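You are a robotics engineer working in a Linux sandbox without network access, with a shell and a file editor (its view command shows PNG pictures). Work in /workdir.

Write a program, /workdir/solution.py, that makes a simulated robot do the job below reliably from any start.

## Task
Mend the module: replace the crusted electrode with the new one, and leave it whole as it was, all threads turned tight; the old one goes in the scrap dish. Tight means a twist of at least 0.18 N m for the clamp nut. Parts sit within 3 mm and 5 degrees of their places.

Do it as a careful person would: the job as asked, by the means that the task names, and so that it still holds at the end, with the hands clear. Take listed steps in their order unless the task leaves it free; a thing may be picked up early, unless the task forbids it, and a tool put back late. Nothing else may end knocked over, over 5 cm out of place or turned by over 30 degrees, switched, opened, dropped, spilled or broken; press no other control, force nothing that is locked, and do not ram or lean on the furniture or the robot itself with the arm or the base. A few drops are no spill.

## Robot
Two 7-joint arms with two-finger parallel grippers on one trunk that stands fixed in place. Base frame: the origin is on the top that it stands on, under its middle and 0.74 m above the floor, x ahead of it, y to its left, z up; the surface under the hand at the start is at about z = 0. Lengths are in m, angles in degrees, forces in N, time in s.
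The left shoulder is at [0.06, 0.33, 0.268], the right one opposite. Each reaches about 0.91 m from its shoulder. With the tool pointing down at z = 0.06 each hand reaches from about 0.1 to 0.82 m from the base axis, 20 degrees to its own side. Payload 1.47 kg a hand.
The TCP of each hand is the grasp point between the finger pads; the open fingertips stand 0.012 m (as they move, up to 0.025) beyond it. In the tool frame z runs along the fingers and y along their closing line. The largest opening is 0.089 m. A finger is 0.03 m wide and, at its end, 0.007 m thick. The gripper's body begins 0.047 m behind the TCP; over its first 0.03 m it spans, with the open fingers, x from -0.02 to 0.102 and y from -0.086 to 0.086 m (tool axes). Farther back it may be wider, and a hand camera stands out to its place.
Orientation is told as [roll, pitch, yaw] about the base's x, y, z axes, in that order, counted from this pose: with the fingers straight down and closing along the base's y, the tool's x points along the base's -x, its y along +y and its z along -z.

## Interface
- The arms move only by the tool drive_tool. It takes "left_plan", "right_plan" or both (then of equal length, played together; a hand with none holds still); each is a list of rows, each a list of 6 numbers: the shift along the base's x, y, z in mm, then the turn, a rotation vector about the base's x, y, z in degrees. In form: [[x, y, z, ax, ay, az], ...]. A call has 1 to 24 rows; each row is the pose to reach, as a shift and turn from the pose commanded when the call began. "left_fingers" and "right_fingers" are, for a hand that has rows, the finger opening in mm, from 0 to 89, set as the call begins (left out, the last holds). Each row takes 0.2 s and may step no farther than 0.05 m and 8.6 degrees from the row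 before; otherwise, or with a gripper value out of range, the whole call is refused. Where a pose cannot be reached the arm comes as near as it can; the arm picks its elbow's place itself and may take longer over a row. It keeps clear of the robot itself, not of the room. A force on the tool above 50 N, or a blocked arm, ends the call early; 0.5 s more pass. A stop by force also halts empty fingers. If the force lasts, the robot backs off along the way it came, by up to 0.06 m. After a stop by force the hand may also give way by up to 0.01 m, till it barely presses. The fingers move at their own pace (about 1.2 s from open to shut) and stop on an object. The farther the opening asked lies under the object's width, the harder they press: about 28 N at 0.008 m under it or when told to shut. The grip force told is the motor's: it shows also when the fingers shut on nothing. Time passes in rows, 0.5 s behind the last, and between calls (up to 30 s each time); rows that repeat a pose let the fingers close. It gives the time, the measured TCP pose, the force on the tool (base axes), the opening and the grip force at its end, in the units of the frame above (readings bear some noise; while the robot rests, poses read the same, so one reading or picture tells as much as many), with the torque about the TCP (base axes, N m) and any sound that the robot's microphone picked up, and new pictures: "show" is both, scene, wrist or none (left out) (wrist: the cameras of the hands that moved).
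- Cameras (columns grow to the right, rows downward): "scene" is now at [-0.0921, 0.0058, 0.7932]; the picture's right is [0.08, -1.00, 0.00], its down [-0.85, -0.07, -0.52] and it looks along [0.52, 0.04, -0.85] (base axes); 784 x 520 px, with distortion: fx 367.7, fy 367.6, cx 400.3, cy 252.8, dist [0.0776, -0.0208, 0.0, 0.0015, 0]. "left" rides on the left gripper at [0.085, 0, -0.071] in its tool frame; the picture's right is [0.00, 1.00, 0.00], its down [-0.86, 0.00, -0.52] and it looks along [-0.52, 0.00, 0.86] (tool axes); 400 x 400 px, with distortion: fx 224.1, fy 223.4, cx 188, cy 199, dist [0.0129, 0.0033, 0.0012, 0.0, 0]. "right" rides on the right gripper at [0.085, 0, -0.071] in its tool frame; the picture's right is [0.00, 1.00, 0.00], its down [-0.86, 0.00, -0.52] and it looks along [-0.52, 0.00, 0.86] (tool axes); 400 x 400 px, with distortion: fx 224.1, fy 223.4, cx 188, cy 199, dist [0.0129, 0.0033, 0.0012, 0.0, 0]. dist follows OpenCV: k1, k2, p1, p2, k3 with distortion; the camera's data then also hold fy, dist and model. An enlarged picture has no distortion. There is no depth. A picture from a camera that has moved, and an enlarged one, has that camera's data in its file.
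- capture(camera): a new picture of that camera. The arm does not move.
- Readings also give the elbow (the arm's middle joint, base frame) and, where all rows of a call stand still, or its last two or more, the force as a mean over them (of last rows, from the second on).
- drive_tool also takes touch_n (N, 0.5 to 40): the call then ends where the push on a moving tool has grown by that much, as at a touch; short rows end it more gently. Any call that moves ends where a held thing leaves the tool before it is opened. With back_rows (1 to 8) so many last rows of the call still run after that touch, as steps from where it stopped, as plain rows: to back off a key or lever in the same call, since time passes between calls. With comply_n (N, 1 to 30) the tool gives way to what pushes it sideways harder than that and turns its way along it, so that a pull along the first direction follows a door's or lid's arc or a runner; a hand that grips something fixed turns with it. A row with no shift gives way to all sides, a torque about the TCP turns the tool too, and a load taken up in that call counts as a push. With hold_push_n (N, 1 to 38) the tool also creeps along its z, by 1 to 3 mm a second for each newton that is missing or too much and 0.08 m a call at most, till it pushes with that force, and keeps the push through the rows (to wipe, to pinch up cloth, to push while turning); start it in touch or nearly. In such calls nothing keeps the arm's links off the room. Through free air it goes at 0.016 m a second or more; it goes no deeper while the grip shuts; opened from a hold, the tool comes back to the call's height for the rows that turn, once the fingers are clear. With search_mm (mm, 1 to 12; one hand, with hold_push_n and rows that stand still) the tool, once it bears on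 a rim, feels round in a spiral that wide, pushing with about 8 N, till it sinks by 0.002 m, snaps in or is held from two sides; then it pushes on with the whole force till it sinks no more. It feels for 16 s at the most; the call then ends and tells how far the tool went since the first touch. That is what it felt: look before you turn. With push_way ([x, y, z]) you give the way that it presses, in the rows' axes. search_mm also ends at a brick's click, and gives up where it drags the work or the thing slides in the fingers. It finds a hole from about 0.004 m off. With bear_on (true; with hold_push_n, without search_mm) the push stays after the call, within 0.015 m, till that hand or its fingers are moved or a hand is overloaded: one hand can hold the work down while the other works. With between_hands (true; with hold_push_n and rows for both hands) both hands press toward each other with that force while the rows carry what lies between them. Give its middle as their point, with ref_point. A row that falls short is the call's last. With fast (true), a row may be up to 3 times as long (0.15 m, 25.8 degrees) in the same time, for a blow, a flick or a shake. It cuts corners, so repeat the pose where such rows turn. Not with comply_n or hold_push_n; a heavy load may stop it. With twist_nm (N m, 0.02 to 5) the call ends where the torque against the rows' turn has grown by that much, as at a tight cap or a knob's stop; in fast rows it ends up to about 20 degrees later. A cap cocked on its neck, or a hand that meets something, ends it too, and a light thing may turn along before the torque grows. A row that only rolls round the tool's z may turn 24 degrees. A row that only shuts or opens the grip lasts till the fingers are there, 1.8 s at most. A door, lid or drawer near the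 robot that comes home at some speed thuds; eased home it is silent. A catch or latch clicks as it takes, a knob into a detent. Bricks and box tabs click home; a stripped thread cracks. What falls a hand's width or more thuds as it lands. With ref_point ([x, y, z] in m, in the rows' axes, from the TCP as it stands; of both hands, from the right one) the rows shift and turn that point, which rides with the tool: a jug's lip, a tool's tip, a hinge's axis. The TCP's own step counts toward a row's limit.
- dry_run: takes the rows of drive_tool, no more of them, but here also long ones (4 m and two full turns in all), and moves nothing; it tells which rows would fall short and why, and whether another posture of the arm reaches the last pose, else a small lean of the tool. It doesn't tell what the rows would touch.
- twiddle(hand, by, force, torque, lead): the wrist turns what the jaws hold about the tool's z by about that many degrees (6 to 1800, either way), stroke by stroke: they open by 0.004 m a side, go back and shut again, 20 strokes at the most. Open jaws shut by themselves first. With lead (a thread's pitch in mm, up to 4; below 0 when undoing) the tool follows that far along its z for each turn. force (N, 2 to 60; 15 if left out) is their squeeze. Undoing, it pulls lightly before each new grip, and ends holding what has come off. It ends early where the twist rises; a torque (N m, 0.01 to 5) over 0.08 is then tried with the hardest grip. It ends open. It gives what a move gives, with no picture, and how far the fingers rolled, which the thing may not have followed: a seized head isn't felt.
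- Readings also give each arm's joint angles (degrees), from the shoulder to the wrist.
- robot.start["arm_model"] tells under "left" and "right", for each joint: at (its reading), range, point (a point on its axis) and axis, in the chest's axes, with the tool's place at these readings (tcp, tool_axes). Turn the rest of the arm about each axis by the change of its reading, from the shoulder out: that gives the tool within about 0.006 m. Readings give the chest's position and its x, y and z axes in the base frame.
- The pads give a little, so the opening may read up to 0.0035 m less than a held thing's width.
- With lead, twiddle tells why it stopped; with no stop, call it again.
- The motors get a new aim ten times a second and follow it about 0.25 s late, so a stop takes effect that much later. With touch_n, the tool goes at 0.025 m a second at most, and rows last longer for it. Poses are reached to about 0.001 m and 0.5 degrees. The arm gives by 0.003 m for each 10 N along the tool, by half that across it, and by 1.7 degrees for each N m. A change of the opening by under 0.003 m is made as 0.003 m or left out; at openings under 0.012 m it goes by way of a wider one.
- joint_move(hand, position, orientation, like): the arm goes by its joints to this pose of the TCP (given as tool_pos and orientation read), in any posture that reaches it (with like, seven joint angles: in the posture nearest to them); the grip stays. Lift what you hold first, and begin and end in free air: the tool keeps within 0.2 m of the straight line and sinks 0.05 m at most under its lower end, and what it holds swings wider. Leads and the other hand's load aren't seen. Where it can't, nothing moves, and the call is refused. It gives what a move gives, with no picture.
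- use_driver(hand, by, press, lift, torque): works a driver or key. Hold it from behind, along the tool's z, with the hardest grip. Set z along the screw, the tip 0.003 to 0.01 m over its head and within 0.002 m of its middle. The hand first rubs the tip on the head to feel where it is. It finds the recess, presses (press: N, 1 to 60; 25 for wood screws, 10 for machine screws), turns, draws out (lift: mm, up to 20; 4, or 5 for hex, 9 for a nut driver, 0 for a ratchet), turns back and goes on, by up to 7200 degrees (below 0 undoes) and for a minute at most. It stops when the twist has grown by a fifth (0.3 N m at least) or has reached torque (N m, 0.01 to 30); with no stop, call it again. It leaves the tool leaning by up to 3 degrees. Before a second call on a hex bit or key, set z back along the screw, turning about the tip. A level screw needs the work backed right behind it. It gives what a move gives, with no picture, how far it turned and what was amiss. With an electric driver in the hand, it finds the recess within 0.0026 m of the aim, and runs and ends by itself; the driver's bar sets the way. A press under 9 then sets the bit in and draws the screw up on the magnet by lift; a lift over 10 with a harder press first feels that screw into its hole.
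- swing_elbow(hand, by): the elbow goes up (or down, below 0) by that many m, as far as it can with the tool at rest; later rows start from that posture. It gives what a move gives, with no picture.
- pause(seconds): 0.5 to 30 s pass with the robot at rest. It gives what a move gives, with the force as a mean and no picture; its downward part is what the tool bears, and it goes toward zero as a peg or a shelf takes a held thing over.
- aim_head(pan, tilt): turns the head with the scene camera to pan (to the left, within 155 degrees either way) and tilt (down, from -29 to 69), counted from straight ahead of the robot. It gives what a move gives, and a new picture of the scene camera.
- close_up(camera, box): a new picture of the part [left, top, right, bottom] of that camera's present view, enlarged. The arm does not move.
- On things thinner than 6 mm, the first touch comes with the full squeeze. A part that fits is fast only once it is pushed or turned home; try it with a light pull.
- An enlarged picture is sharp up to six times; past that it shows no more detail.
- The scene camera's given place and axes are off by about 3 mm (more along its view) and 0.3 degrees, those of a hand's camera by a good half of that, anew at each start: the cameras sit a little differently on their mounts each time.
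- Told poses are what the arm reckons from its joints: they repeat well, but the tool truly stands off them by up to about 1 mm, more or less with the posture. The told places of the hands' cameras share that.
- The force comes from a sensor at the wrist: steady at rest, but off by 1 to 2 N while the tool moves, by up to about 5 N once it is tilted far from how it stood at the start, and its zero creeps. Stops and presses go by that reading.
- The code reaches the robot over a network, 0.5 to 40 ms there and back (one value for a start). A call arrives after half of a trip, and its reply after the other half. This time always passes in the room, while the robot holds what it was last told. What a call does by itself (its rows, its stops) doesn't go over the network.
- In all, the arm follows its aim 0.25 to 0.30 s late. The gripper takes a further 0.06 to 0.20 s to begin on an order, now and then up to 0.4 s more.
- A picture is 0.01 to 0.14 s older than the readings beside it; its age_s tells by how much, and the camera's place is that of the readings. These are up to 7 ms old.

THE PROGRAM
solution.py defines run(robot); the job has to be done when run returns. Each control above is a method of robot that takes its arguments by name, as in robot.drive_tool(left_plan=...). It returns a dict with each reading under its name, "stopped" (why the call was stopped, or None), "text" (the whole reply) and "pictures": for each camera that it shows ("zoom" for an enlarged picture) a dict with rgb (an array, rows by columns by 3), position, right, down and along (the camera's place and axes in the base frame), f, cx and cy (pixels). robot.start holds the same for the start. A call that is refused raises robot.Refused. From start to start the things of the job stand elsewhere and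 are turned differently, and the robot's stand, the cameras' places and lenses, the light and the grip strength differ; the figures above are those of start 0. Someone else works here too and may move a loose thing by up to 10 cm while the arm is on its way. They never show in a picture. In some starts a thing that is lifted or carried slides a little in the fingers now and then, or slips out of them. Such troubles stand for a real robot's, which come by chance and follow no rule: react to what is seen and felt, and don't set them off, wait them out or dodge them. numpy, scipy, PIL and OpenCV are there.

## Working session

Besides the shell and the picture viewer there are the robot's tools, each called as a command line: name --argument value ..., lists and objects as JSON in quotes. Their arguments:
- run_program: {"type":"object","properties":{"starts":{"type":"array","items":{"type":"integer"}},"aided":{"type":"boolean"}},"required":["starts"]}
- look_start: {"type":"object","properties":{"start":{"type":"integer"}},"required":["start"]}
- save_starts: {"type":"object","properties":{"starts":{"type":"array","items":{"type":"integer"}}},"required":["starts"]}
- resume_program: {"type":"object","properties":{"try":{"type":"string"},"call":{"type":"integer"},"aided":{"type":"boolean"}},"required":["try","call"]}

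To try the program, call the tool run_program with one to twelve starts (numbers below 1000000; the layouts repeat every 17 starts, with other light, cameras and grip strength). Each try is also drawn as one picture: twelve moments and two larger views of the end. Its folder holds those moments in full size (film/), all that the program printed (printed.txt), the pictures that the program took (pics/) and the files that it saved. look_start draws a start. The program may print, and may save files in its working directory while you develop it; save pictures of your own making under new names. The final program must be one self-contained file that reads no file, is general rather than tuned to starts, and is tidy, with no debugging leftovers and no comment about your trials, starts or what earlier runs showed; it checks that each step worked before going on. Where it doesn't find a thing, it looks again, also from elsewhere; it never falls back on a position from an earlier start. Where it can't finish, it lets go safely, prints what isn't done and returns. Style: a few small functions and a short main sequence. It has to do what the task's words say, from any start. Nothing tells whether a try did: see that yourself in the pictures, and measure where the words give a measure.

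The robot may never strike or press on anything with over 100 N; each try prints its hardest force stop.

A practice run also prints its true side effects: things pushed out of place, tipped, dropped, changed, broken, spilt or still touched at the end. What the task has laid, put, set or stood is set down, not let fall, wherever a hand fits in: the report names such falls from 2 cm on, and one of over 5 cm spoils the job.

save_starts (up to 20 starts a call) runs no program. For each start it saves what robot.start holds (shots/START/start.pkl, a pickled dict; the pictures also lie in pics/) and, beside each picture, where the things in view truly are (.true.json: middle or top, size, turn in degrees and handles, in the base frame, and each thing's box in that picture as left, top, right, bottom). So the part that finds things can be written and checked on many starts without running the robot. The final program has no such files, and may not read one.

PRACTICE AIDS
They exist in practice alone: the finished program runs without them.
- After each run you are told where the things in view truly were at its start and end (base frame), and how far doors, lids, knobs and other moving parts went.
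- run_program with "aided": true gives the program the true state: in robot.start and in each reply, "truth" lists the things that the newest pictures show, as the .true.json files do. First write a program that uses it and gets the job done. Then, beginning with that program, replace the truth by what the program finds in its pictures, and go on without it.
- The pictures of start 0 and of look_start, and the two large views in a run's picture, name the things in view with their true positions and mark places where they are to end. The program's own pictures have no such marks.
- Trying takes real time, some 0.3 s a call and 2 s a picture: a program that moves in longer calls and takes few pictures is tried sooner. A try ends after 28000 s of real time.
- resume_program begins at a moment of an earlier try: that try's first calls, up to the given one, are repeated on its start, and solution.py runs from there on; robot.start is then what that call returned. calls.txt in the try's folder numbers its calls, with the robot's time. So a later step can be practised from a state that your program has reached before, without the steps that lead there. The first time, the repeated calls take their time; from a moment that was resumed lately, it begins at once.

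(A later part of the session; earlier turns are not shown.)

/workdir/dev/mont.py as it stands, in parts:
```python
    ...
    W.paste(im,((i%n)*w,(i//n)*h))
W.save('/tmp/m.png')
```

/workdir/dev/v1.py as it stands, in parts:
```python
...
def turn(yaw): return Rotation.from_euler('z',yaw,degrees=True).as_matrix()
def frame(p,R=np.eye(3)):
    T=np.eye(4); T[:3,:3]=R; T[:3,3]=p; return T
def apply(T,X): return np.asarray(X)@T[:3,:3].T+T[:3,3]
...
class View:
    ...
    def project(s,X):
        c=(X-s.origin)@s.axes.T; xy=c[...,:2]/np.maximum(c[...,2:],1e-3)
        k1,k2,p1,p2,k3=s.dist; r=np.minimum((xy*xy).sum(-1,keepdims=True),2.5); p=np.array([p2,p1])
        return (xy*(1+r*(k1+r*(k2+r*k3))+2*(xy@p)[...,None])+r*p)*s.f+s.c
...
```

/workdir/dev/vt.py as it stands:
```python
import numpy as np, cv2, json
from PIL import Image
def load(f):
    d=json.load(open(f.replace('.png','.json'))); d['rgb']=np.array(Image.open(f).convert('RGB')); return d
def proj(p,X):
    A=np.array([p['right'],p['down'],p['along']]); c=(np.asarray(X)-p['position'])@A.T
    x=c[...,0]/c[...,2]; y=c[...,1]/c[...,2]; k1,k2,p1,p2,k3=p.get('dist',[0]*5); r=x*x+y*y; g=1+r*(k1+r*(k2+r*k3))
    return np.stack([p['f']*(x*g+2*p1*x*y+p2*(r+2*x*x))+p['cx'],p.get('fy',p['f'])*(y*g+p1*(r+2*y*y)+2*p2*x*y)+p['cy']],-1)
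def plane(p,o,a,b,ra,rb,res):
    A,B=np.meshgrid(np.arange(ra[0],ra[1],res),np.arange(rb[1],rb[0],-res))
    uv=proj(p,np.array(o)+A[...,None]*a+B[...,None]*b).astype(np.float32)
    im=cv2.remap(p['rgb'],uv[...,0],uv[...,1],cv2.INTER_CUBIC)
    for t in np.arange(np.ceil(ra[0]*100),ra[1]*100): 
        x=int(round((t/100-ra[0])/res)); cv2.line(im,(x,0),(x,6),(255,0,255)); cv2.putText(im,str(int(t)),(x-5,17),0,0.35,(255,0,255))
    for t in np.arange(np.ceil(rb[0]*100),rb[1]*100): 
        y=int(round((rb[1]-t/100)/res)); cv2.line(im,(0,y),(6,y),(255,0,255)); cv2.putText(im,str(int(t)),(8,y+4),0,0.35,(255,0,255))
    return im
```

run_program --starts '[102,103,104,105,106,107,109,110,111,112,113,114]' --aided true

```text
start 102: the program crashed; ended at 14 s after 5 calls; force stops 0; side effects: none; picture: runs/014_start102/film.png
truly, at the start (base frame, m): electrode module middle [0.478, -0.039, 0.061], turned 167.0 degrees; sodium electrode middle [0.533, -0.051, 0.076], turned 167.0 degrees; new electrode middle [0.732, 0.094, 0.023], turned -27.0 degrees; chloride electrode middle [0.478, -0.039, 0.076], turned 167.0 degrees; calcium electrode middle [0.451, -0.033, 0.076], turned 167.0 degrees; reference electrode middle [0.424, -0.027, 0.076], turned 167.0 degrees; clamp bar middle [0.478, -0.039, 0.105], turned 167.0 degrees; clamp nut middle [0.564, -0.058, 0.119], turned 167.0 degrees; clamp nut middle [0.392, -0.02, 0.119], turned 167.0 degrees; electrode cover middle [0.478, -0.039, 0.1], turned 167.0 degrees; crusted electrode middle [0.506, -0.045, 0.076], turned 167.0 degrees; dish top [0.226, -0.074, 0.004], turned 142.0 degrees; module leaflet middle [0.558, -0.283, 0.133], turned -166.0 degrees; scrap dish middle [0.226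, -0.074, 0.013], turned 142.0 degrees
truly, at the end (base frame, m): electrode module middle [0.478, -0.039, 0.061], turned 167.0 degrees; sodium electrode middle [0.533, -0.051, 0.076], turned 167.0 degrees; new electrode middle [0.732, 0.094, 0.023], turned -27.0 degrees; chloride electrode middle [0.478, -0.039, 0.076], turned 167.0 degrees; calcium electrode middle [0.451, -0.033, 0.076], turned 167.0 degrees; reference electrode middle [0.424, -0.027, 0.076], turned 167.0 degrees; clamp bar middle [0.478, -0.039, 0.105], turned 167.0 degrees; clamp nut middle [0.564, -0.058, 0.119], turned 167.0 degrees; clamp nut middle [0.392, -0.02, 0.119], turned 167.0 degrees; electrode cover middle [0.478, -0.039, 0.1], turned 167.0 degrees; crusted electrode middle [0.506, -0.045, 0.076], turned 167.0 degrees; dish top [0.226, -0.074, 0.004], turned 142.0 degrees; module leaflet middle [0.558, -0.283, 0.133], turned -166.0 degrees
Traceback (most recent call last):
  File "solution.py", line 66, in run
    r=D.call('aim_head',pan=0,tilt=62); out={'scene':r['pictures']['scene']}; T={t['name']+str(t['centre']):t for t in (r['truth']['things'] if isinstance(r['truth'],dict) else r['truth'])}
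                                                                                               ~^^^^^^^^^^
KeyError: 'centre'

start 103: the program crashed; ended at 14 s after 5 calls; force stops 0; side effects: none; picture: runs/014_start103/film.png
truly, at the start (base frame, m): electrode module middle [0.6, -0.156, 0.061], turned 110.0 degrees; sodium electrode middle [0.62, -0.208, 0.076], turned 110.0 degrees; new electrode middle [0.609, -0.346, 0.023], turned 44.0 degrees; chloride electrode middle [0.6, -0.156, 0.076], turned 110.0 degrees; calcium electrode middle [0.591, -0.129, 0.076], turned 110.0 degrees; reference electrode middle [0.581, -0.103, 0.076], turned 110.0 degrees; clamp bar middle [0.6, -0.155, 0.105], turned 110.0 degrees; clamp nut middle [0.631, -0.238, 0.119], turned 110.0 degrees; clamp nut middle [0.57, -0.073, 0.119], turned 110.0 degrees; electrode cover middle [0.6, -0.156, 0.1], turned 110.0 degrees; crusted electrode middle [0.61, -0.182, 0.076], turned 110.0 degrees; dish top [0.556, 0.083, 0.004], turned -12.0 degrees; module leaflet middle [0.416, -0.205, 0.133], turned 92.0 degrees; scrap dish middle [0.556, 0.083, 0.013], turned -12.0 degrees
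truly, at the end (base frame, m): electrode module middle [0.6, -0.156, 0.061], turned 110.0 degrees; sodium electrode middle [0.62, -0.208, 0.076], turned 110.0 degrees; new electrode middle [0.609, -0.346, 0.023], turned 44.0 degrees; chloride electrode middle [0.6, -0.156, 0.076], turned 110.0 degrees; calcium electrode middle [0.591, -0.129, 0.076], turned 110.0 degrees; reference electrode middle [0.581, -0.103, 0.076], turned 110.0 degrees; clamp bar middle [0.6, -0.155, 0.105], turned 110.0 degrees; clamp nut middle [0.631, -0.238, 0.119], turned 110.0 degrees; clamp nut middle [0.57, -0.073, 0.119], turned 110.0 degrees; electrode cover middle [0.6, -0.156, 0.1], turned 110.0 degrees; crusted electrode middle [0.61, -0.182, 0.076], turned 110.0 degrees; dish top [0.556, 0.083, 0.004], turned -12.0 degrees; module leaflet middle [0.416, -0.205, 0.133], turned 92.0 degrees
Traceback (most recent call last):
  File "solution.py", line 66, in run
    r=D.call('aim_head',pan=0,tilt=62); out={'scene':r['pictures']['scene']}; T={t['name']+str(t['centre']):t for t in (r['truth']['things'] if isinstance(r['truth'],dict) else r['truth'])}
                                                                                               ~^^^^^^^^^^
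KeyError: 'centre'

start 104: the program crashed; ended at 11 s after 5 calls; force stops 0; side effects: none; picture: runs/014_start104/film.png
truly, at the start (base frame, m): electrode module middle [0.342, 0.414, 0.061], turned 166.0 degrees; sodium electrode middle [0.396, 0.4, 0.076], turned 166.0 degrees; new electrode middle [0.518, 0.438, 0.023], turned -36.0 degrees; chloride electrode middle [0.342, 0.414, 0.076], turned 166.0 degrees; calcium electrode middle [0.314, 0.421, 0.076], turned 166.0 degrees; reference electrode middle [0.287, 0.427, 0.076], turned 166.0 degrees; clamp bar middle [0.342, 0.414, 0.105], turned 166.0 degrees; clamp nut middle [0.427, 0.392, 0.119], turned 166.0 degrees; electrode cover middle [0.342, 0.414, 0.1], turned 166.0 degrees; crusted electrode middle [0.369, 0.407, 0.076], turned 166.0 degrees; dish top [0.259, 0.161, 0.004], turned -178.0 degrees; module leaflet middle [0.521, 0.004, 0.133], turned -138.0 degrees; scrap dish middle [0.259, 0.161, 0.013], turned -178.0 degrees
truly, at the end (base frame, m): electrode module middle [0.342, 0.414, 0.061], turned 166.0 degrees; sodium electrode middle [0.396, 0.4, 0.076], turned 166.0 degrees; new electrode middle [0.518, 0.438, 0.023], turned -36.0 degrees; chloride electrode middle [0.342, 0.414, 0.076], turned 166.0 degrees; calcium electrode middle [0.314, 0.421, 0.076], turned 166.0 degrees; reference electrode middle [0.287, 0.427, 0.076], turned 166.0 degrees; clamp bar middle [0.342, 0.414, 0.105], turned 166.0 degrees; clamp nut middle [0.427, 0.392, 0.119], turned 166.0 degrees; clamp nut middle [0.256, 0.435, 0.119], turned 166.0 degrees; electrode cover middle [0.342, 0.414, 0.1], turned 166.0 degrees; crusted electrode middle [0.369, 0.407, 0.076], turned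 166.0 degrees; dish top [0.259, 0.161, 0.004], turned -178.0 degrees
Traceback (most recent call last):
  File "solution.py", line 66, in run
    r=D.call('aim_head',pan=0,tilt=62); out={'scene':r['pictures']['scene']}; T={t['name']+str(t['centre']):t for t in (r['truth']['things'] if isinstance(r['truth'],dict) else r['truth'])}
                                                                                               ~^^^^^^^^^^
KeyError: 'centre'

start 105: the program crashed; ended at 14 s after 5 calls; force stops 0; side effects: none; picture: runs/014_start105/film.png
truly, at the start (base frame, m): electrode module middle [0.585, -0.004, 0.061], turned 148.0 degrees; sodium electrode middle [0.632, -0.034, 0.076], turned 148.0 degrees; new electrode middle [0.745, 0.125, 0.023], turned -98.0 degrees; chloride electrode middle [0.585, -0.004, 0.076], turned 148.0 degrees; calcium electrode middle [0.561, 0.011, 0.076], turned 148.0 degrees; reference electrode middle [0.538, 0.026, 0.076], turned 148.0 degrees; clamp bar middle [0.585, -0.004, 0.105], turned 148.0 degrees; clamp nut middle [0.659, -0.051, 0.119], turned 148.0 degrees; clamp nut middle [0.51, 0.043, 0.119], turned 148.0 degrees; electrode cover middle [0.585, -0.004, 0.1], turned 148.0 degrees; crusted electrode middle [0.608, -0.019, 0.076], turned 148.0 degrees; dish top [0.295, 0.094, 0.004], turned -69.0 degrees; module leaflet middle [0.546, -0.279, 0.133], turned -169.0 degrees; scrap dish middle [0.295, 0.094, 0.013], turned -69.0 degrees
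truly, at the end (base frame, m): electrode module middle [0.585, -0.004, 0.061], turned 148.0 degrees; sodium electrode middle [0.632, -0.034, 0.076], turned 148.0 degrees; new electrode middle [0.745, 0.125, 0.023], turned -98.0 degrees; chloride electrode middle [0.585, -0.004, 0.076], turned 148.0 degrees; calcium electrode middle [0.561, 0.011, 0.076], turned 148.0 degrees; reference electrode middle [0.538, 0.026, 0.076], turned 148.0 degrees; clamp bar middle [0.585, -0.004, 0.105], turned 148.0 degrees; clamp nut middle [0.659, -0.051, 0.119], turned 148.0 degrees; clamp nut middle [0.51, 0.043, 0.119], turned 148.0 degrees; electrode cover middle [0.585, -0.004, 0.1], turned 148.0 degrees; crusted electrode middle [0.608, -0.019, 0.076], turned 148.0 degrees; dish top [0.295, 0.094, 0.004], turned -69.0 degrees; module leaflet middle [0.546, -0.279, 0.133], turned -169.0 degrees
Traceback (most recent call last):
  File "solution.py", line 66, in run
    r=D.call('aim_head',pan=0,tilt=62); out={'scene':r['pictures']['scene']}; T={t['name']+str(t['centre']):t for t in (r['truth']['things'] if isinstance(r['truth'],dict) else r['truth'])}
                                                                                               ~^^^^^^^^^^
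KeyError: 'centre'

start 106: the program crashed; ended at 11 s after 5 calls; force stops 0; side effects: none; picture: runs/014_start106/film.png
truly, at the start (base frame, m): electrode module middle [0.209, 0.074, 0.061], turned -142.0 degrees; sodium electrode middle [0.253, 0.108, 0.076], turned -142.0 degrees; chloride electrode middle [0.209, 0.074, 0.076], turned -142.0 degrees; calcium electrode middle [0.187, 0.057, 0.076], turned -142.0 degrees; reference electrode middle [0.164, 0.04, 0.076], turned -142.0 degrees; clamp bar middle [0.209, 0.074, 0.105], turned -142.0 degrees; clamp nut middle [0.279, 0.128, 0.119], turned -142.0 degrees; clamp nut middle [0.139, 0.02, 0.119], turned -142.0 degrees; electrode cover middle [0.209, 0.074, 0.1], turned -142.0 degrees; crusted electrode middle [0.231, 0.091, 0.076], turned -142.0 degrees; dish top [0.202, -0.192, 0.004], turned -83.0 degrees; module leaflet middle [0.497, 0.09, 0.133], turned -82.0 degrees; scrap dish middle [0.202, -0.192, 0.013], turned -83.0 degrees
truly, at the end (base frame, m): electrode module middle [0.209, 0.074, 0.061], turned -142.0 degrees; sodium electrode middle [0.253, 0.108, 0.076], turned -142.0 degrees; new electrode middle [0.189, 0.37, 0.023], turned -36.0 degrees; chloride electrode middle [0.209, 0.074, 0.076], turned -142.0 degrees; calcium electrode middle [0.187, 0.057, 0.076], turned -142.0 degrees; reference electrode middle [0.164, 0.04, 0.076], turned -142.0 degrees; clamp bar middle [0.209, 0.074, 0.105], turned -142.0 degrees; clamp nut middle [0.279, 0.128, 0.119], turned -142.0 degrees; clamp nut middle [0.139, 0.02, 0.119], turned -142.0 degrees; electrode cover middle [0.209, 0.074, 0.1], turned -142.0 degrees; crusted electrode middle [0.231, 0.091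, 0.076], turned -142.0 degrees; dish top [0.202, -0.192, 0.004], turned -83.0 degrees; module leaflet middle [0.497, 0.09, 0.133], turned -82.0 degrees; black electrode plate middle [0.29, -0.427, 0.038], turned -90.0 degrees
Traceback (most recent call last):
  File "solution.py", line 66, in run
    r=D.call('aim_head',pan=0,tilt=62); out={'scene':r['pictures']['scene']}; T={t['name']+str(t['centre']):t for t in (r['truth']['things'] if isinstance(r['truth'],dict) else r['truth'])}
                                                                                               ~^^^^^^^^^^
KeyError: 'centre'

start 107: the program crashed; ended at 11 s after 5 calls; force stops 0; side effects: none; picture: runs/014_start107/film.png
truly, at the start (base frame, m): electrode module middle [0.387, 0.332, 0.061], turned -152.0 degrees; sodium electrode middle [0.436, 0.358, 0.076], turned -152.0 degrees; new electrode middle [0.221, 0.503, 0.023], turned -107.0 degrees; chloride electrode middle [0.387, 0.332, 0.076], turned -152.0 degrees; calcium electrode middle [0.362, 0.319, 0.076], turned -152.0 degrees; reference electrode middle [0.337, 0.306, 0.076], turned -152.0 degrees; clamp bar middle [0.387, 0.332, 0.105], turned -152.0 degrees; clamp nut middle [0.465, 0.373, 0.119], turned -152.0 degrees; clamp nut middle [0.309, 0.291, 0.119], turned -152.0 degrees; electrode cover middle [0.387, 0.332, 0.1], turned -152.0 degrees; crusted electrode middle [0.412, 0.345, 0.076], turned -152.0 degrees; dish top [0.168, 0.116, 0.004], turned 168.0 degrees; module leaflet middle [0.413, -0.001, 0.133], turned -129.0 degrees
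truly, at the end (base frame, m): electrode module middle [0.387, 0.332, 0.061], turned -152.0 degrees; sodium electrode middle [0.436, 0.358, 0.076], turned -152.0 degrees; new electrode middle [0.221, 0.503, 0.023], turned -107.0 degrees; chloride electrode middle [0.387, 0.332, 0.076], turned -152.0 degrees; calcium electrode middle [0.362, 0.319, 0.076], turned -152.0 degrees; reference electrode middle [0.337, 0.306, 0.076], turned -152.0 degrees; clamp bar middle [0.387, 0.332, 0.105], turned -152.0 degrees; clamp nut middle [0.465, 0.373, 0.119], turned -152.0 degrees; clamp nut middle [0.309, 0.291, 0.119], turned -152.0 degrees; electrode cover middle [0.387, 0.332, 0.1], turned -152.0 degrees; crusted electrode middle [0.412, 0.345, 0.076], turned -152.0 degrees; dish top [0.168, 0.116, 0.004], turned 168.0 degrees
Traceback (most recent call last):
  File "solution.py", line 66, in run
    r=D.call('aim_head',pan=0,tilt=62); out={'scene':r['pictures']['scene']}; T={t['name']+str(t['centre']):t for t in (r['truth']['things'] if isinstance(r['truth'],dict) else r['truth'])}
                                                                                               ~^^^^^^^^^^
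KeyError: 'centre'

start 109: the program crashed; ended at 15 s after 5 calls; force stops 0; side effects: none; picture: runs/014_start109/film.png
truly, at the start (base frame, m): electrode module middle [0.457, 0.087, 0.061], turned 171.0 degrees; sodium electrode middle [0.512, 0.078, 0.076], turned 171.0 degrees; new electrode middle [0.741, 0.163, 0.023], turned -174.0 degrees; chloride electrode middle [0.457, 0.087, 0.076], turned 171.0 degrees; calcium electrode middle [0.429, 0.091, 0.076], turned 171.0 degrees; reference electrode middle [0.401, 0.096, 0.076], turned 171.0 degrees; clamp bar middle [0.457, 0.087, 0.105], turned 171.0 degrees; clamp nut middle [0.544, 0.073, 0.119], turned 171.0 degrees; clamp nut middle [0.37, 0.101, 0.119], turned 171.0 degrees; electrode cover middle [0.457, 0.087, 0.1], turned 171.0 degrees; crusted electrode middle [0.484, 0.083, 0.076], turned 171.0 degrees; dish top [0.161, 0.083, 0.004], turned 163.0 degrees; module leaflet middle [0.418, -0.18, 0.133], turned 161.0 degrees; scrap dish middle [0.161, 0.083, 0.013], turned 163.0 degrees
truly, at the end (base frame, m): electrode module middle [0.457, 0.087, 0.061], turned 171.0 degrees; sodium electrode middle [0.512, 0.078, 0.076], turned 171.0 degrees; new electrode middle [0.741, 0.163, 0.023], turned -174.0 degrees; chloride electrode middle [0.457, 0.087, 0.076], turned 171.0 degrees; calcium electrode middle [0.429, 0.091, 0.076], turned 171.0 degrees; reference electrode middle [0.401, 0.096, 0.076], turned 171.0 degrees; clamp bar middle [0.457, 0.087, 0.105], turned 171.0 degrees; clamp nut middle [0.544, 0.073, 0.119], turned 171.0 degrees; clamp nut middle [0.37, 0.101, 0.119], turned 171.0 degrees; electrode cover middle [0.457, 0.087, 0.1], turned 171.0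 degrees; crusted electrode middle [0.484, 0.083, 0.076], turned 171.0 degrees; dish top [0.161, 0.083, 0.004], turned 163.0 degrees; module leaflet middle [0.418, -0.18, 0.133], turned 161.0 degrees
Traceback (most recent call last):
  File "solution.py", line 66, in run
    r=D.call('aim_head',pan=0,tilt=62); out={'scene':r['pictures']['scene']}; T={t['name']+str(t['centre']):t for t in (r['truth']['things'] if isinstance(r['truth'],dict) else r['truth'])}
                                                                                               ~^^^^^^^^^^
KeyError: 'centre'

start 110: the program crashed; ended at 10 s after 5 calls; force stops 0; side effects: none; picture: runs/014_start110/film.png
truly, at the start (base frame, m): electrode module middle [0.276, 0.19, 0.061], turned -157.0 degrees; sodium electrode middle [0.328, 0.212, 0.076], turned -157.0 degrees; new electrode middle [0.336, 0.394, 0.023], turned -100.0 degrees; chloride electrode middle [0.276, 0.19, 0.076], turned -157.0 degrees; calcium electrode middle [0.251, 0.179, 0.076], turned -157.0 degrees; reference electrode middle [0.225, 0.168, 0.076], turned -157.0 degrees; clamp bar middle [0.276, 0.19, 0.105], turned -157.0 degrees; clamp nut middle [0.357, 0.224, 0.119], turned -157.0 degrees; clamp nut middle [0.196, 0.155, 0.119], turned -157.0 degrees; electrode cover middle [0.276, 0.19, 0.1], turned -157.0 degrees; crusted electrode middle [0.302, 0.201, 0.076], turned -157.0 degrees; dish top [0.144, -0.028, 0.004], turned -158.0 degrees; module leaflet middle [0.466, -0.047, 0.133], turned -146.0 degrees; scrap dish middle [0.144, -0.028, 0.013], turned -158.0 degrees
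truly, at the end (base frame, m): electrode module middle [0.276, 0.19, 0.061], turned -157.0 degrees; sodium electrode middle [0.328, 0.212, 0.076], turned -157.0 degrees; new electrode middle [0.336, 0.394, 0.023], turned -100.0 degrees; chloride electrode middle [0.276, 0.19, 0.076], turned -157.0 degrees; calcium electrode middle [0.251, 0.179, 0.076], turned -157.0 degrees; reference electrode middle [0.225, 0.168, 0.076], turned -157.0 degrees; clamp bar middle [0.276, 0.19, 0.105], turned -157.0 degrees; clamp nut middle [0.357, 0.224, 0.119], turned -157.0 degrees; clamp nut middle [0.196, 0.155, 0.119], turned -157.0 degrees; electrode cover middle [0.276, 0.19, 0.1], turned -157.0 degrees; crusted electrode middle [0.302, 0.201, 0.076], turned -157.0 degrees; dish top [0.144, -0.028, 0.004], turned -158.0 degrees
Traceback (most recent call last):
  File "solution.py", line 66, in run
    r=D.call('aim_head',pan=0,tilt=62); out={'scene':r['pictures']['scene']}; T={t['name']+str(t['centre']):t for t in (r['truth']['things'] if isinstance(r['truth'],dict) else r['truth'])}
                                                                                               ~^^^^^^^^^^
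KeyError: 'centre'

start 111: the program crashed; ended at 11 s after 5 calls; force stops 0; side effects: none; picture: runs/014_start111/film.png
truly, at the start (base frame, m): electrode module middle [0.279, 0.176, 0.061], turned -102.0 degrees; sodium electrode middle [0.291, 0.231, 0.076], turned -102.0 degrees; new electrode middle [0.18, 0.341, 0.023], turned -168.0 degrees; chloride electrode middle [0.279, 0.176, 0.076], turned -102.0 degrees; calcium electrode middle [0.273, 0.148, 0.076], turned -102.0 degrees; reference electrode middle [0.268, 0.121, 0.076], turned -102.0 degrees; clamp bar middle [0.279, 0.176, 0.105], turned -102.0 degrees; clamp nut middle [0.298, 0.262, 0.119], turned -102.0 degrees; clamp nut middle [0.261, 0.09, 0.119], turned -102.0 degrees; electrode cover middle [0.279, 0.176, 0.1], turned -102.0 degrees; crusted electrode middle [0.285, 0.203, 0.076], turned -102.0 degrees; dish top [0.226, -0.174, 0.004], turned -119.0 degrees; module leaflet middle [0.515, 0.025, 0.133], turned -97.0 degrees; scrap dish middle [0.226, -0.174, 0.013], turned -119.0 degrees
truly, at the end (base frame, m): electrode module middle [0.279, 0.176, 0.061], turned -102.0 degrees; sodium electrode middle [0.291, 0.231, 0.076], turned -102.0 degrees; new electrode middle [0.18, 0.341, 0.023], turned -168.0 degrees; chloride electrode middle [0.279, 0.176, 0.076], turned -102.0 degrees; calcium electrode middle [0.273, 0.148, 0.076], turned -102.0 degrees; reference electrode middle [0.268, 0.121, 0.076], turned -102.0 degrees; clamp bar middle [0.279, 0.176, 0.105], turned -102.0 degrees; clamp nut middle [0.298, 0.262, 0.119], turned -102.0 degrees; clamp nut middle [0.261, 0.09, 0.119], turned -102.0 degrees; electrode cover middle [0.279, 0.176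, 0.1], turned -102.0 degrees; crusted electrode middle [0.285, 0.203, 0.076], turned -102.0 degrees; dish top [0.226, -0.174, 0.004], turned -119.0 degrees
Traceback (most recent call last):
  File "solution.py", line 66, in run
    r=D.call('aim_head',pan=0,tilt=62); out={'scene':r['pictures']['scene']}; T={t['name']+str(t['centre']):t for t in (r['truth']['things'] if isinstance(r['truth'],dict) else r['truth'])}
                                                                                               ~^^^^^^^^^^
KeyError: 'centre'

start 112: the program crashed; ended at 14 s after 5 calls; force stops 0; side effects: none; picture: runs/014_start112/film.png
truly, at the start (base frame, m): electrode module middle [0.237, 0.072, 0.061], turned -127.0 degrees; sodium electrode middle [0.27, 0.117, 0.076], turned -127.0 degrees; new electrode middle [0.01, -0.149, 0.023], turned 4.0 degrees; chloride electrode middle [0.237, 0.072, 0.076], turned -127.0 degrees; calcium electrode middle [0.22, 0.049, 0.076], turned -127.0 degrees; reference electrode middle [0.204, 0.027, 0.076], turned -127.0 degrees; clamp bar middle [0.237, 0.072, 0.105], turned -127.0 degrees; clamp nut middle [0.29, 0.142, 0.119], turned -127.0 degrees; clamp nut middle [0.185, 0.001, 0.119], turned -127.0 degrees; electrode cover middle [0.237, 0.072, 0.1], turned -127.0 degrees; crusted electrode middle [0.254, 0.094, 0.076], turned -127.0 degrees; dish top [0.221, -0.215, 0.004], turned -85.0 degrees; module leaflet middle [0.512, -0.109, 0.133], turned -93.0 degrees; scrap dish middle [0.221, -0.215, 0.013], turned -85.0 degrees
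truly, at the end (base frame, m): electrode module middle [0.237, 0.072, 0.061], turned -127.0 degrees; sodium electrode middle [0.27, 0.117, 0.076], turned -127.0 degrees; new electrode middle [0.01, -0.149, 0.023], turned 4.0 degrees; chloride electrode middle [0.237, 0.072, 0.076], turned -127.0 degrees; calcium electrode middle [0.22, 0.049, 0.076], turned -127.0 degrees; reference electrode middle [0.204, 0.027, 0.076], turned -127.0 degrees; clamp bar middle [0.237, 0.072, 0.105], turned -127.0 degrees; clamp nut middle [0.29, 0.142, 0.119], turned -127.0 degrees; clamp nut middle [0.185, 0.001, 0.119], turned -127.0 degrees; electrode cover middle [0.237, 0.072, 0.1], turned -127.0 degrees; crusted electrode middle [0.254, 0.094, 0.076], turned -127.0 degrees; dish top [0.221, -0.215, 0.004], turned -85.0 degrees; module leaflet middle [0.512, -0.109, 0.133], turned -93.0 degrees
Traceback (most recent call last):
  File "solution.py", line 66, in run
    r=D.call('aim_head',pan=0,tilt=62); out={'scene':r['pictures']['scene']}; T={t['name']+str(t['centre']):t for t in (r['truth']['things'] if isinstance(r['truth'],dict) else r['truth'])}
                                                                                               ~^^^^^^^^^^
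KeyError: 'centre'

start 113: the program crashed; ended at 11 s after 5 calls; force stops 0; side effects: none; picture: runs/014_start113/film.png
truly, at the start (base frame, m): electrode module middle [0.235, 0.104, 0.061], turned -125.0 degrees; sodium electrode middle [0.267, 0.149, 0.076], turned -125.0 degrees; new electrode middle [0.25, 0.305, 0.023], turned 123.0 degrees; chloride electrode middle [0.235, 0.104, 0.076], turned -125.0 degrees; calcium electrode middle [0.218, 0.081, 0.076], turned -125.0 degrees; reference electrode middle [0.202, 0.058, 0.076], turned -125.0 degrees; clamp bar middle [0.235, 0.104, 0.105], turned -125.0 degrees; clamp nut middle [0.286, 0.175, 0.119], turned -125.0 degrees; clamp nut middle [0.184, 0.032, 0.119], turned -125.0 degrees; electrode cover middle [0.235, 0.104, 0.1], turned -125.0 degrees; crusted electrode middle [0.251, 0.127, 0.076], turned -125.0 degrees; dish top [0.203, -0.178, 0.004], turned -71.0 degrees; module leaflet middle [0.515, 0.218, 0.133], turned -88.0 degrees; scrap dish middle [0.203, -0.178, 0.013], turned -71.0 degrees
truly, at the end (base frame, m): electrode module middle [0.235, 0.104, 0.061], turned -125.0 degrees; sodium electrode middle [0.267, 0.149, 0.076], turned -125.0 degrees; new electrode middle [0.25, 0.305, 0.023], turned 123.0 degrees; chloride electrode middle [0.235, 0.104, 0.076], turned -125.0 degrees; calcium electrode middle [0.218, 0.081, 0.076], turned -125.0 degrees; reference electrode middle [0.202, 0.058, 0.076], turned -125.0 degrees; clamp bar middle [0.235, 0.104, 0.105], turned -125.0 degrees; clamp nut middle [0.286, 0.175, 0.119], turned -125.0 degrees; clamp nut middle [0.184, 0.032, 0.119], turned -125.0 degrees; electrode cover middle [0.235, 0.104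, 0.1], turned -125.0 degrees; crusted electrode middle [0.251, 0.127, 0.076], turned -125.0 degrees; dish top [0.203, -0.178, 0.004], turned -71.0 degrees; module leaflet middle [0.515, 0.218, 0.133], turned -88.0 degrees; black electrode plate middle [0.29, -0.427, 0.038], turned -90.0 degrees
Traceback (most recent call last):
  File "solution.py", line 66, in run
    r=D.call('aim_head',pan=0,tilt=62); out={'scene':r['pictures']['scene']}; T={t['name']+str(t['centre']):t for t in (r['truth']['things'] if isinstance(r['truth'],dict) else r['truth'])}
                                                                                               ~^^^^^^^^^^
KeyError: 'centre'

start 114: the program crashed; ended at 11 s after 5 calls; force stops 0; side effects: none; picture: runs/014_start114/film.png
truly, at the start (base frame, m): electrode module middle [0.171, -0.092, 0.061], turned -88.0 degrees; sodium electrode middle [0.169, -0.036, 0.076], turned -88.0 degrees; new electrode middle [0.182, 0.113, 0.023], turned 97.0 degrees; chloride electrode middle [0.171, -0.092, 0.076], turned -88.0 degrees; calcium electrode middle [0.172, -0.12, 0.076], turned -88.0 degrees; reference electrode middle [0.173, -0.148, 0.076], turned -88.0 degrees; clamp bar middle [0.171, -0.092, 0.105], turned -88.0 degrees; clamp nut middle [0.168, -0.004, 0.119], turned -88.0 degrees; clamp nut middle [0.174, -0.18, 0.119], turned -88.0 degrees; electrode cover middle [0.171, -0.092, 0.1], turned -88.0 degrees; crusted electrode middle [0.17, -0.064, 0.076], turned -88.0 degrees; dish top [0.289, -0.304, 0.004], turned 137.0 degrees; module leaflet middle [0.548, -0.325, 0.133], turned -70.0 degrees; black electrode plate middle [0.34, -0.777, 0.038], turned -90.0 degrees; scrap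 dish middle [0.289, -0.304, 0.013], turned 137.0 degrees; red electrode plate middle [0.34, -0.819, 0.038], turned -90.0 degrees
truly, at the end (base frame, m): electrode module middle [0.171, -0.092, 0.061], turned -88.0 degrees; sodium electrode middle [0.169, -0.036, 0.076], turned -88.0 degrees; new electrode middle [0.182, 0.113, 0.023], turned 97.0 degrees; chloride electrode middle [0.171, -0.092, 0.076], turned -88.0 degrees; calcium electrode middle [0.172, -0.12, 0.076], turned -88.0 degrees; reference electrode middle [0.173, -0.148, 0.076], turned -88.0 degrees; clamp bar middle [0.171, -0.092, 0.105], turned -88.0 degrees; clamp nut middle [0.168, -0.004, 0.119], turned -88.0 degrees; clamp nut middle [0.174, -0.18, 0.119], turned -88.0 degrees; electrode cover middle [0.171, -0.092, 0.1], turned -88.0 degrees; crusted electrode middle [0.17, -0.064, 0.076], turned -88.0 degrees; dish top [0.289, -0.304, 0.004], turned 137.0 degrees; module leaflet middle [0.548, -0.325, 0.133], turned -70.0 degrees; scrap dish middle [0.289, -0.304, 0.013], turned 137.0 degrees
Traceback (most recent call last):
  File "solution.py", line 66, in run
    r=D.call('aim_head',pan=0,tilt=62); out={'scene':r['pictures']['scene']}; T={t['name']+str(t['centre']):t for t in (r['truth']['things'] if isinstance(r['truth'],dict) else r['truth'])}
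                                                                                               ~^^^^^^^^^^
KeyError: 'centre'
```

```bash
cd /workdir; cat > dev/data.py <<'E'
import glob,pickle,json,numpy as np
from vt import load
def truth(layout):
    t={}
    for s in (layout,layout+17):
        for f in glob.glob(f'/workdir/shots/{s}/pics/*.true.json'):
            for x in json.load(open(f))['things']:
                if 'centre' in x: t.setdefault(x['name'],x)
    extra={4:(.189,.37,-36),9:(.18,.341,-168),10:(.01,-.149,4),11:(.25,.305,123),5:(.221,.503,-107),8:(.336,.394,-100),1:(.609,-.346,44),2:(.518,.438,-36)}
    if 'new electrode' not in t and layout in extra: e=extra[layout]; t['new electrode']=dict(centre=[e[0],e[1],.023],yaw=e[2])
    return t
def surveys():
    out=[]
    for f in sorted(glob.glob('/workdir/runs/009_start*/survey.pkl')):
        d=pickle.load(open(f,'rb')); out.append((int(f.split('start')[1].split('/')[0]),d))
    for f in sorted(glob.glob('/workdir/runs/014_start*/pics/005_scene.png')):
        out.append((int(f.split('start')[1].split('/')[0]),{'scene':load(f)}))
    return sorted(out,key=lambda x:x[0]%17)
E
cat > /tmp/c.py <<'E'
import sys; sys.path.insert(0,'dev')
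from v1 import *
from data import *
ims=[]
for s,d in surveys():
    t=truth(s%17); print(s%17,[k for k in ('new electrode','scrap dish','module leaflet','electrode module') if k not in t],end='')
    if s%17 not in (1,4,13,16) : continue
    v=View(d['scene']); L=t['module leaflet']; T=frame([*L['centre'][:2],0],turn(L['yaw']))
    y=(v.rgb@YELLOW)/(v.rgb.mean(2)+.1); im=np.clip(v.rgb*170,0,255).astype(np.uint8)
    B=np.array([[-.21,-.096,0],[.21,-.096,0],[.21,.05,.265],[-.21,.05,.265]]); C=np.array([[-.16,-.096,0],[.16,-.096,0],[.16,.096,0],[-.16,.096,0]])
    for P in (B,C): cv2.polylines(im,[np.round(v.project(apply(T,P))).astype(int)],True,(255,0,255),1)
    ims.append(np.hstack([im[:400,100:700],np.repeat(np.clip(cv2.blur(y,(3,3))*1000+60,0,255).astype(np.uint8)[:400,200:600,None],3,2)]))
cv2.imwrite('/tmp/m.png',np.vstack([np.hstack(ims[:2]),np.hstack(ims[2:])])[...,::-1])
E
ls runs/014_start102/pics; python3 /tmp/c.py
```

```text
000_left.json
000_left.png
000_right.json
000_right.png
000_scene.json
000_scene.png
007_scene.json
007_scene.png
6 []12 []13 []14 []15 []16 []Traceback (most recent call last):
  File "/tmp/c.py", line 13, in <module>
    cv2.imwrite('/tmp/m.png',np.vstack([np.hstack(ims[:2]),np.hstack(ims[2:])])[...,::-1])
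                                                           ~~~~~~~~~^^^^^^^^^
    return _nx.concatenate(arrs, 1, dtype=dtype, casting=casting)
           ~~~~~~~~~~~~~~~^^^^^^^^^^^^^^^^^^^^^^^^^^^^^^^^^^^^^^^
ValueError: need at least one array to concatenate
```

View /tmp/m.png

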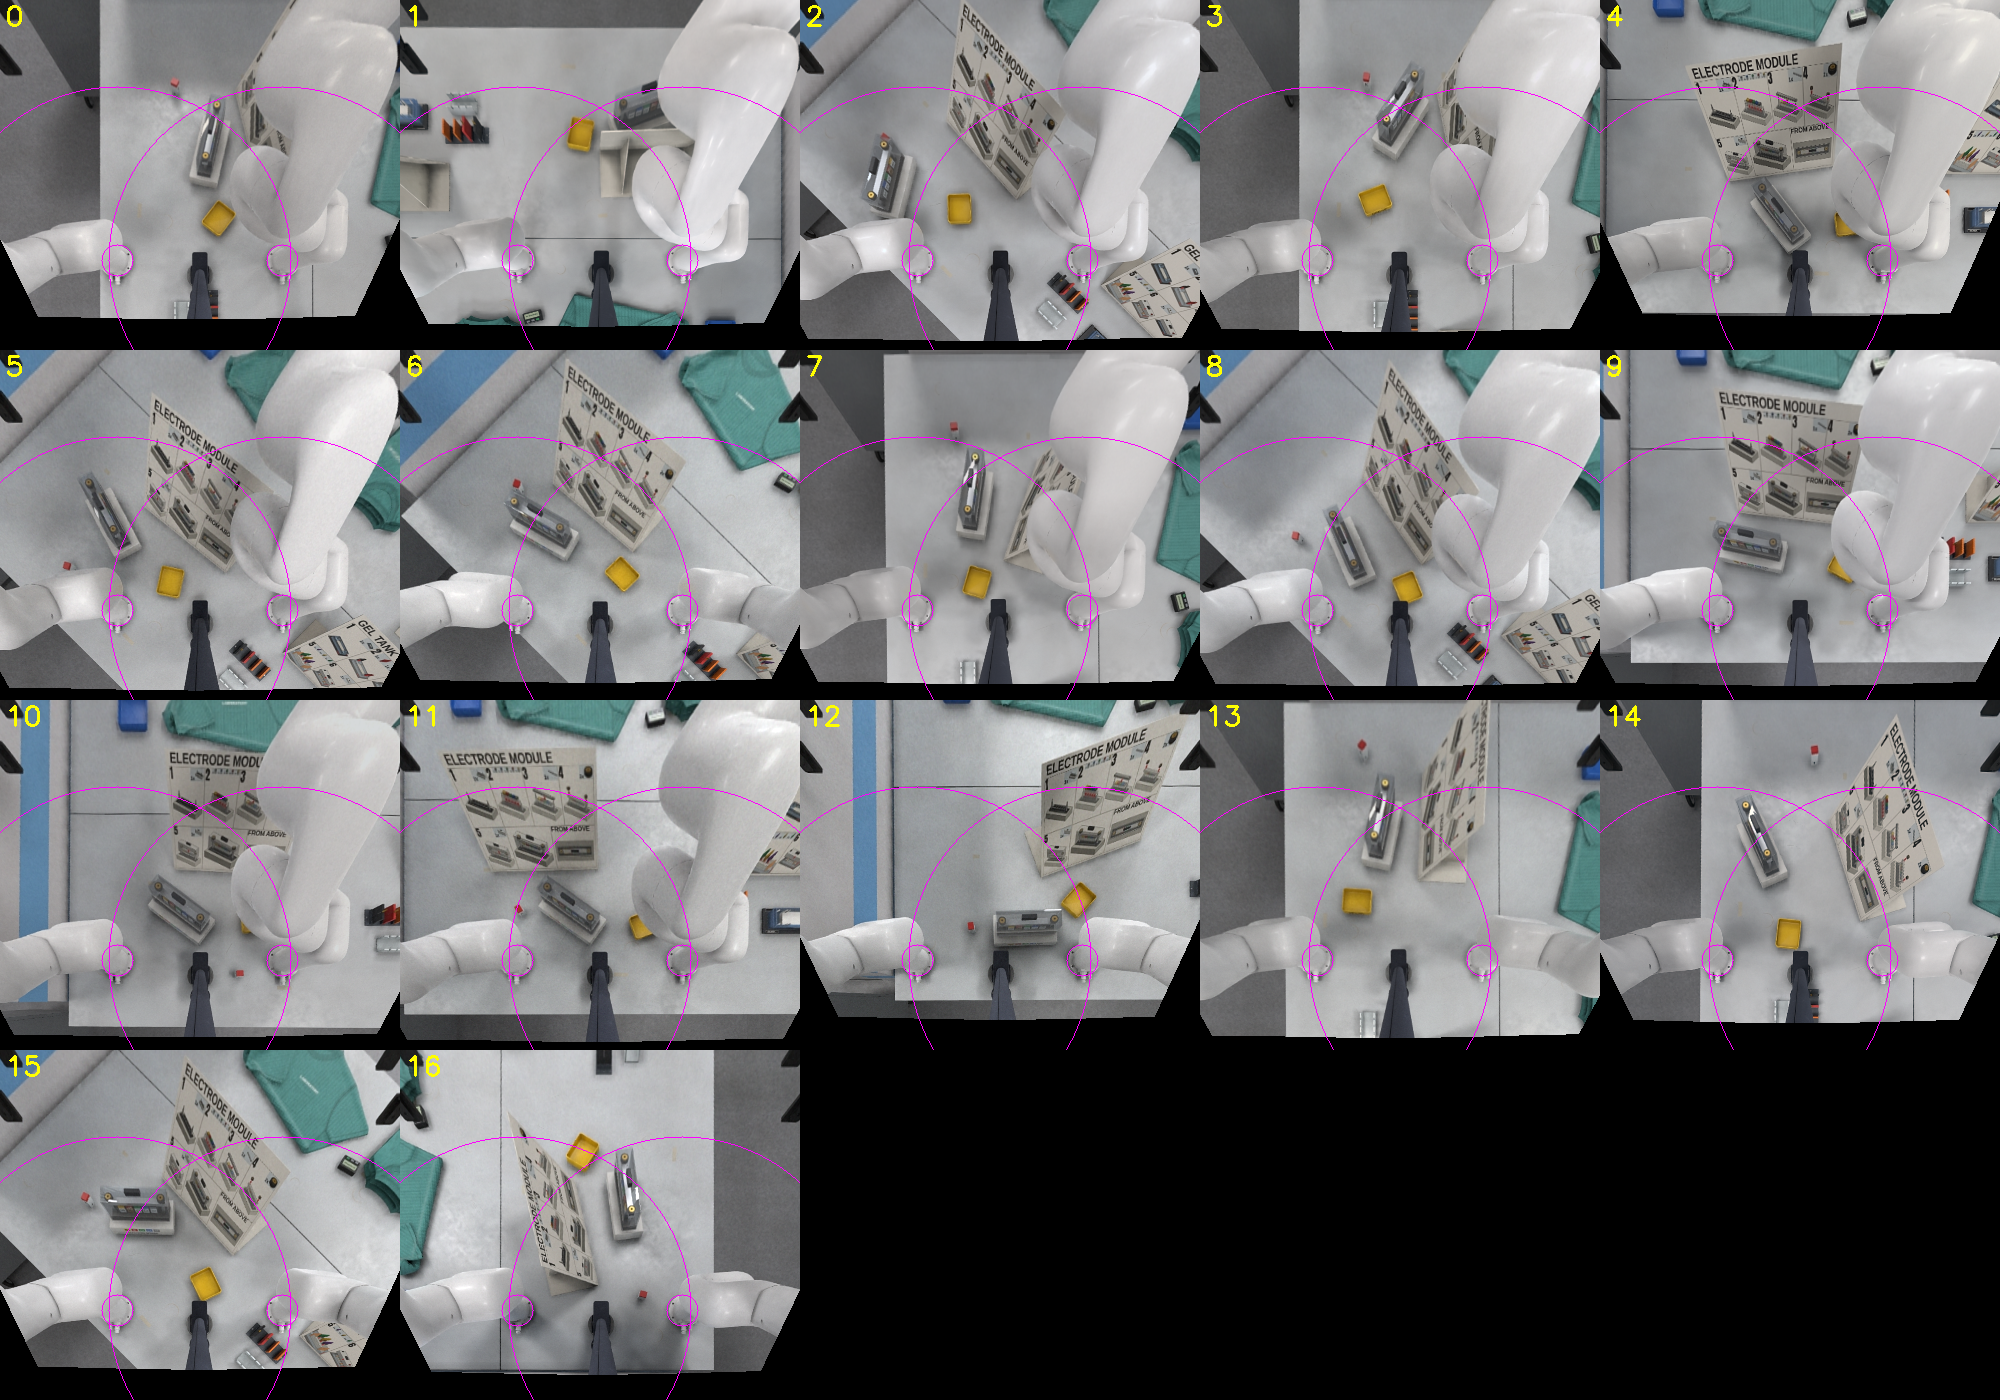

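```bash
cd /workdir; sed -i 's#pics/005_scene.png#pics/00[1-9]_scene.png#' dev/data.py; rm /tmp/m.png; python3 /tmp/c.py && ls -la /tmp/m.png
```

```text
0 []1 []2 []3 []4 []5 []6 []7 []8 []9 ['scrap dish']10 []11 ['scrap dish']12 []12 []13 []14 []15 []16 []-rw-r--r-- 1 agent agent 2152131 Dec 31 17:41 /tmp/m.png
```

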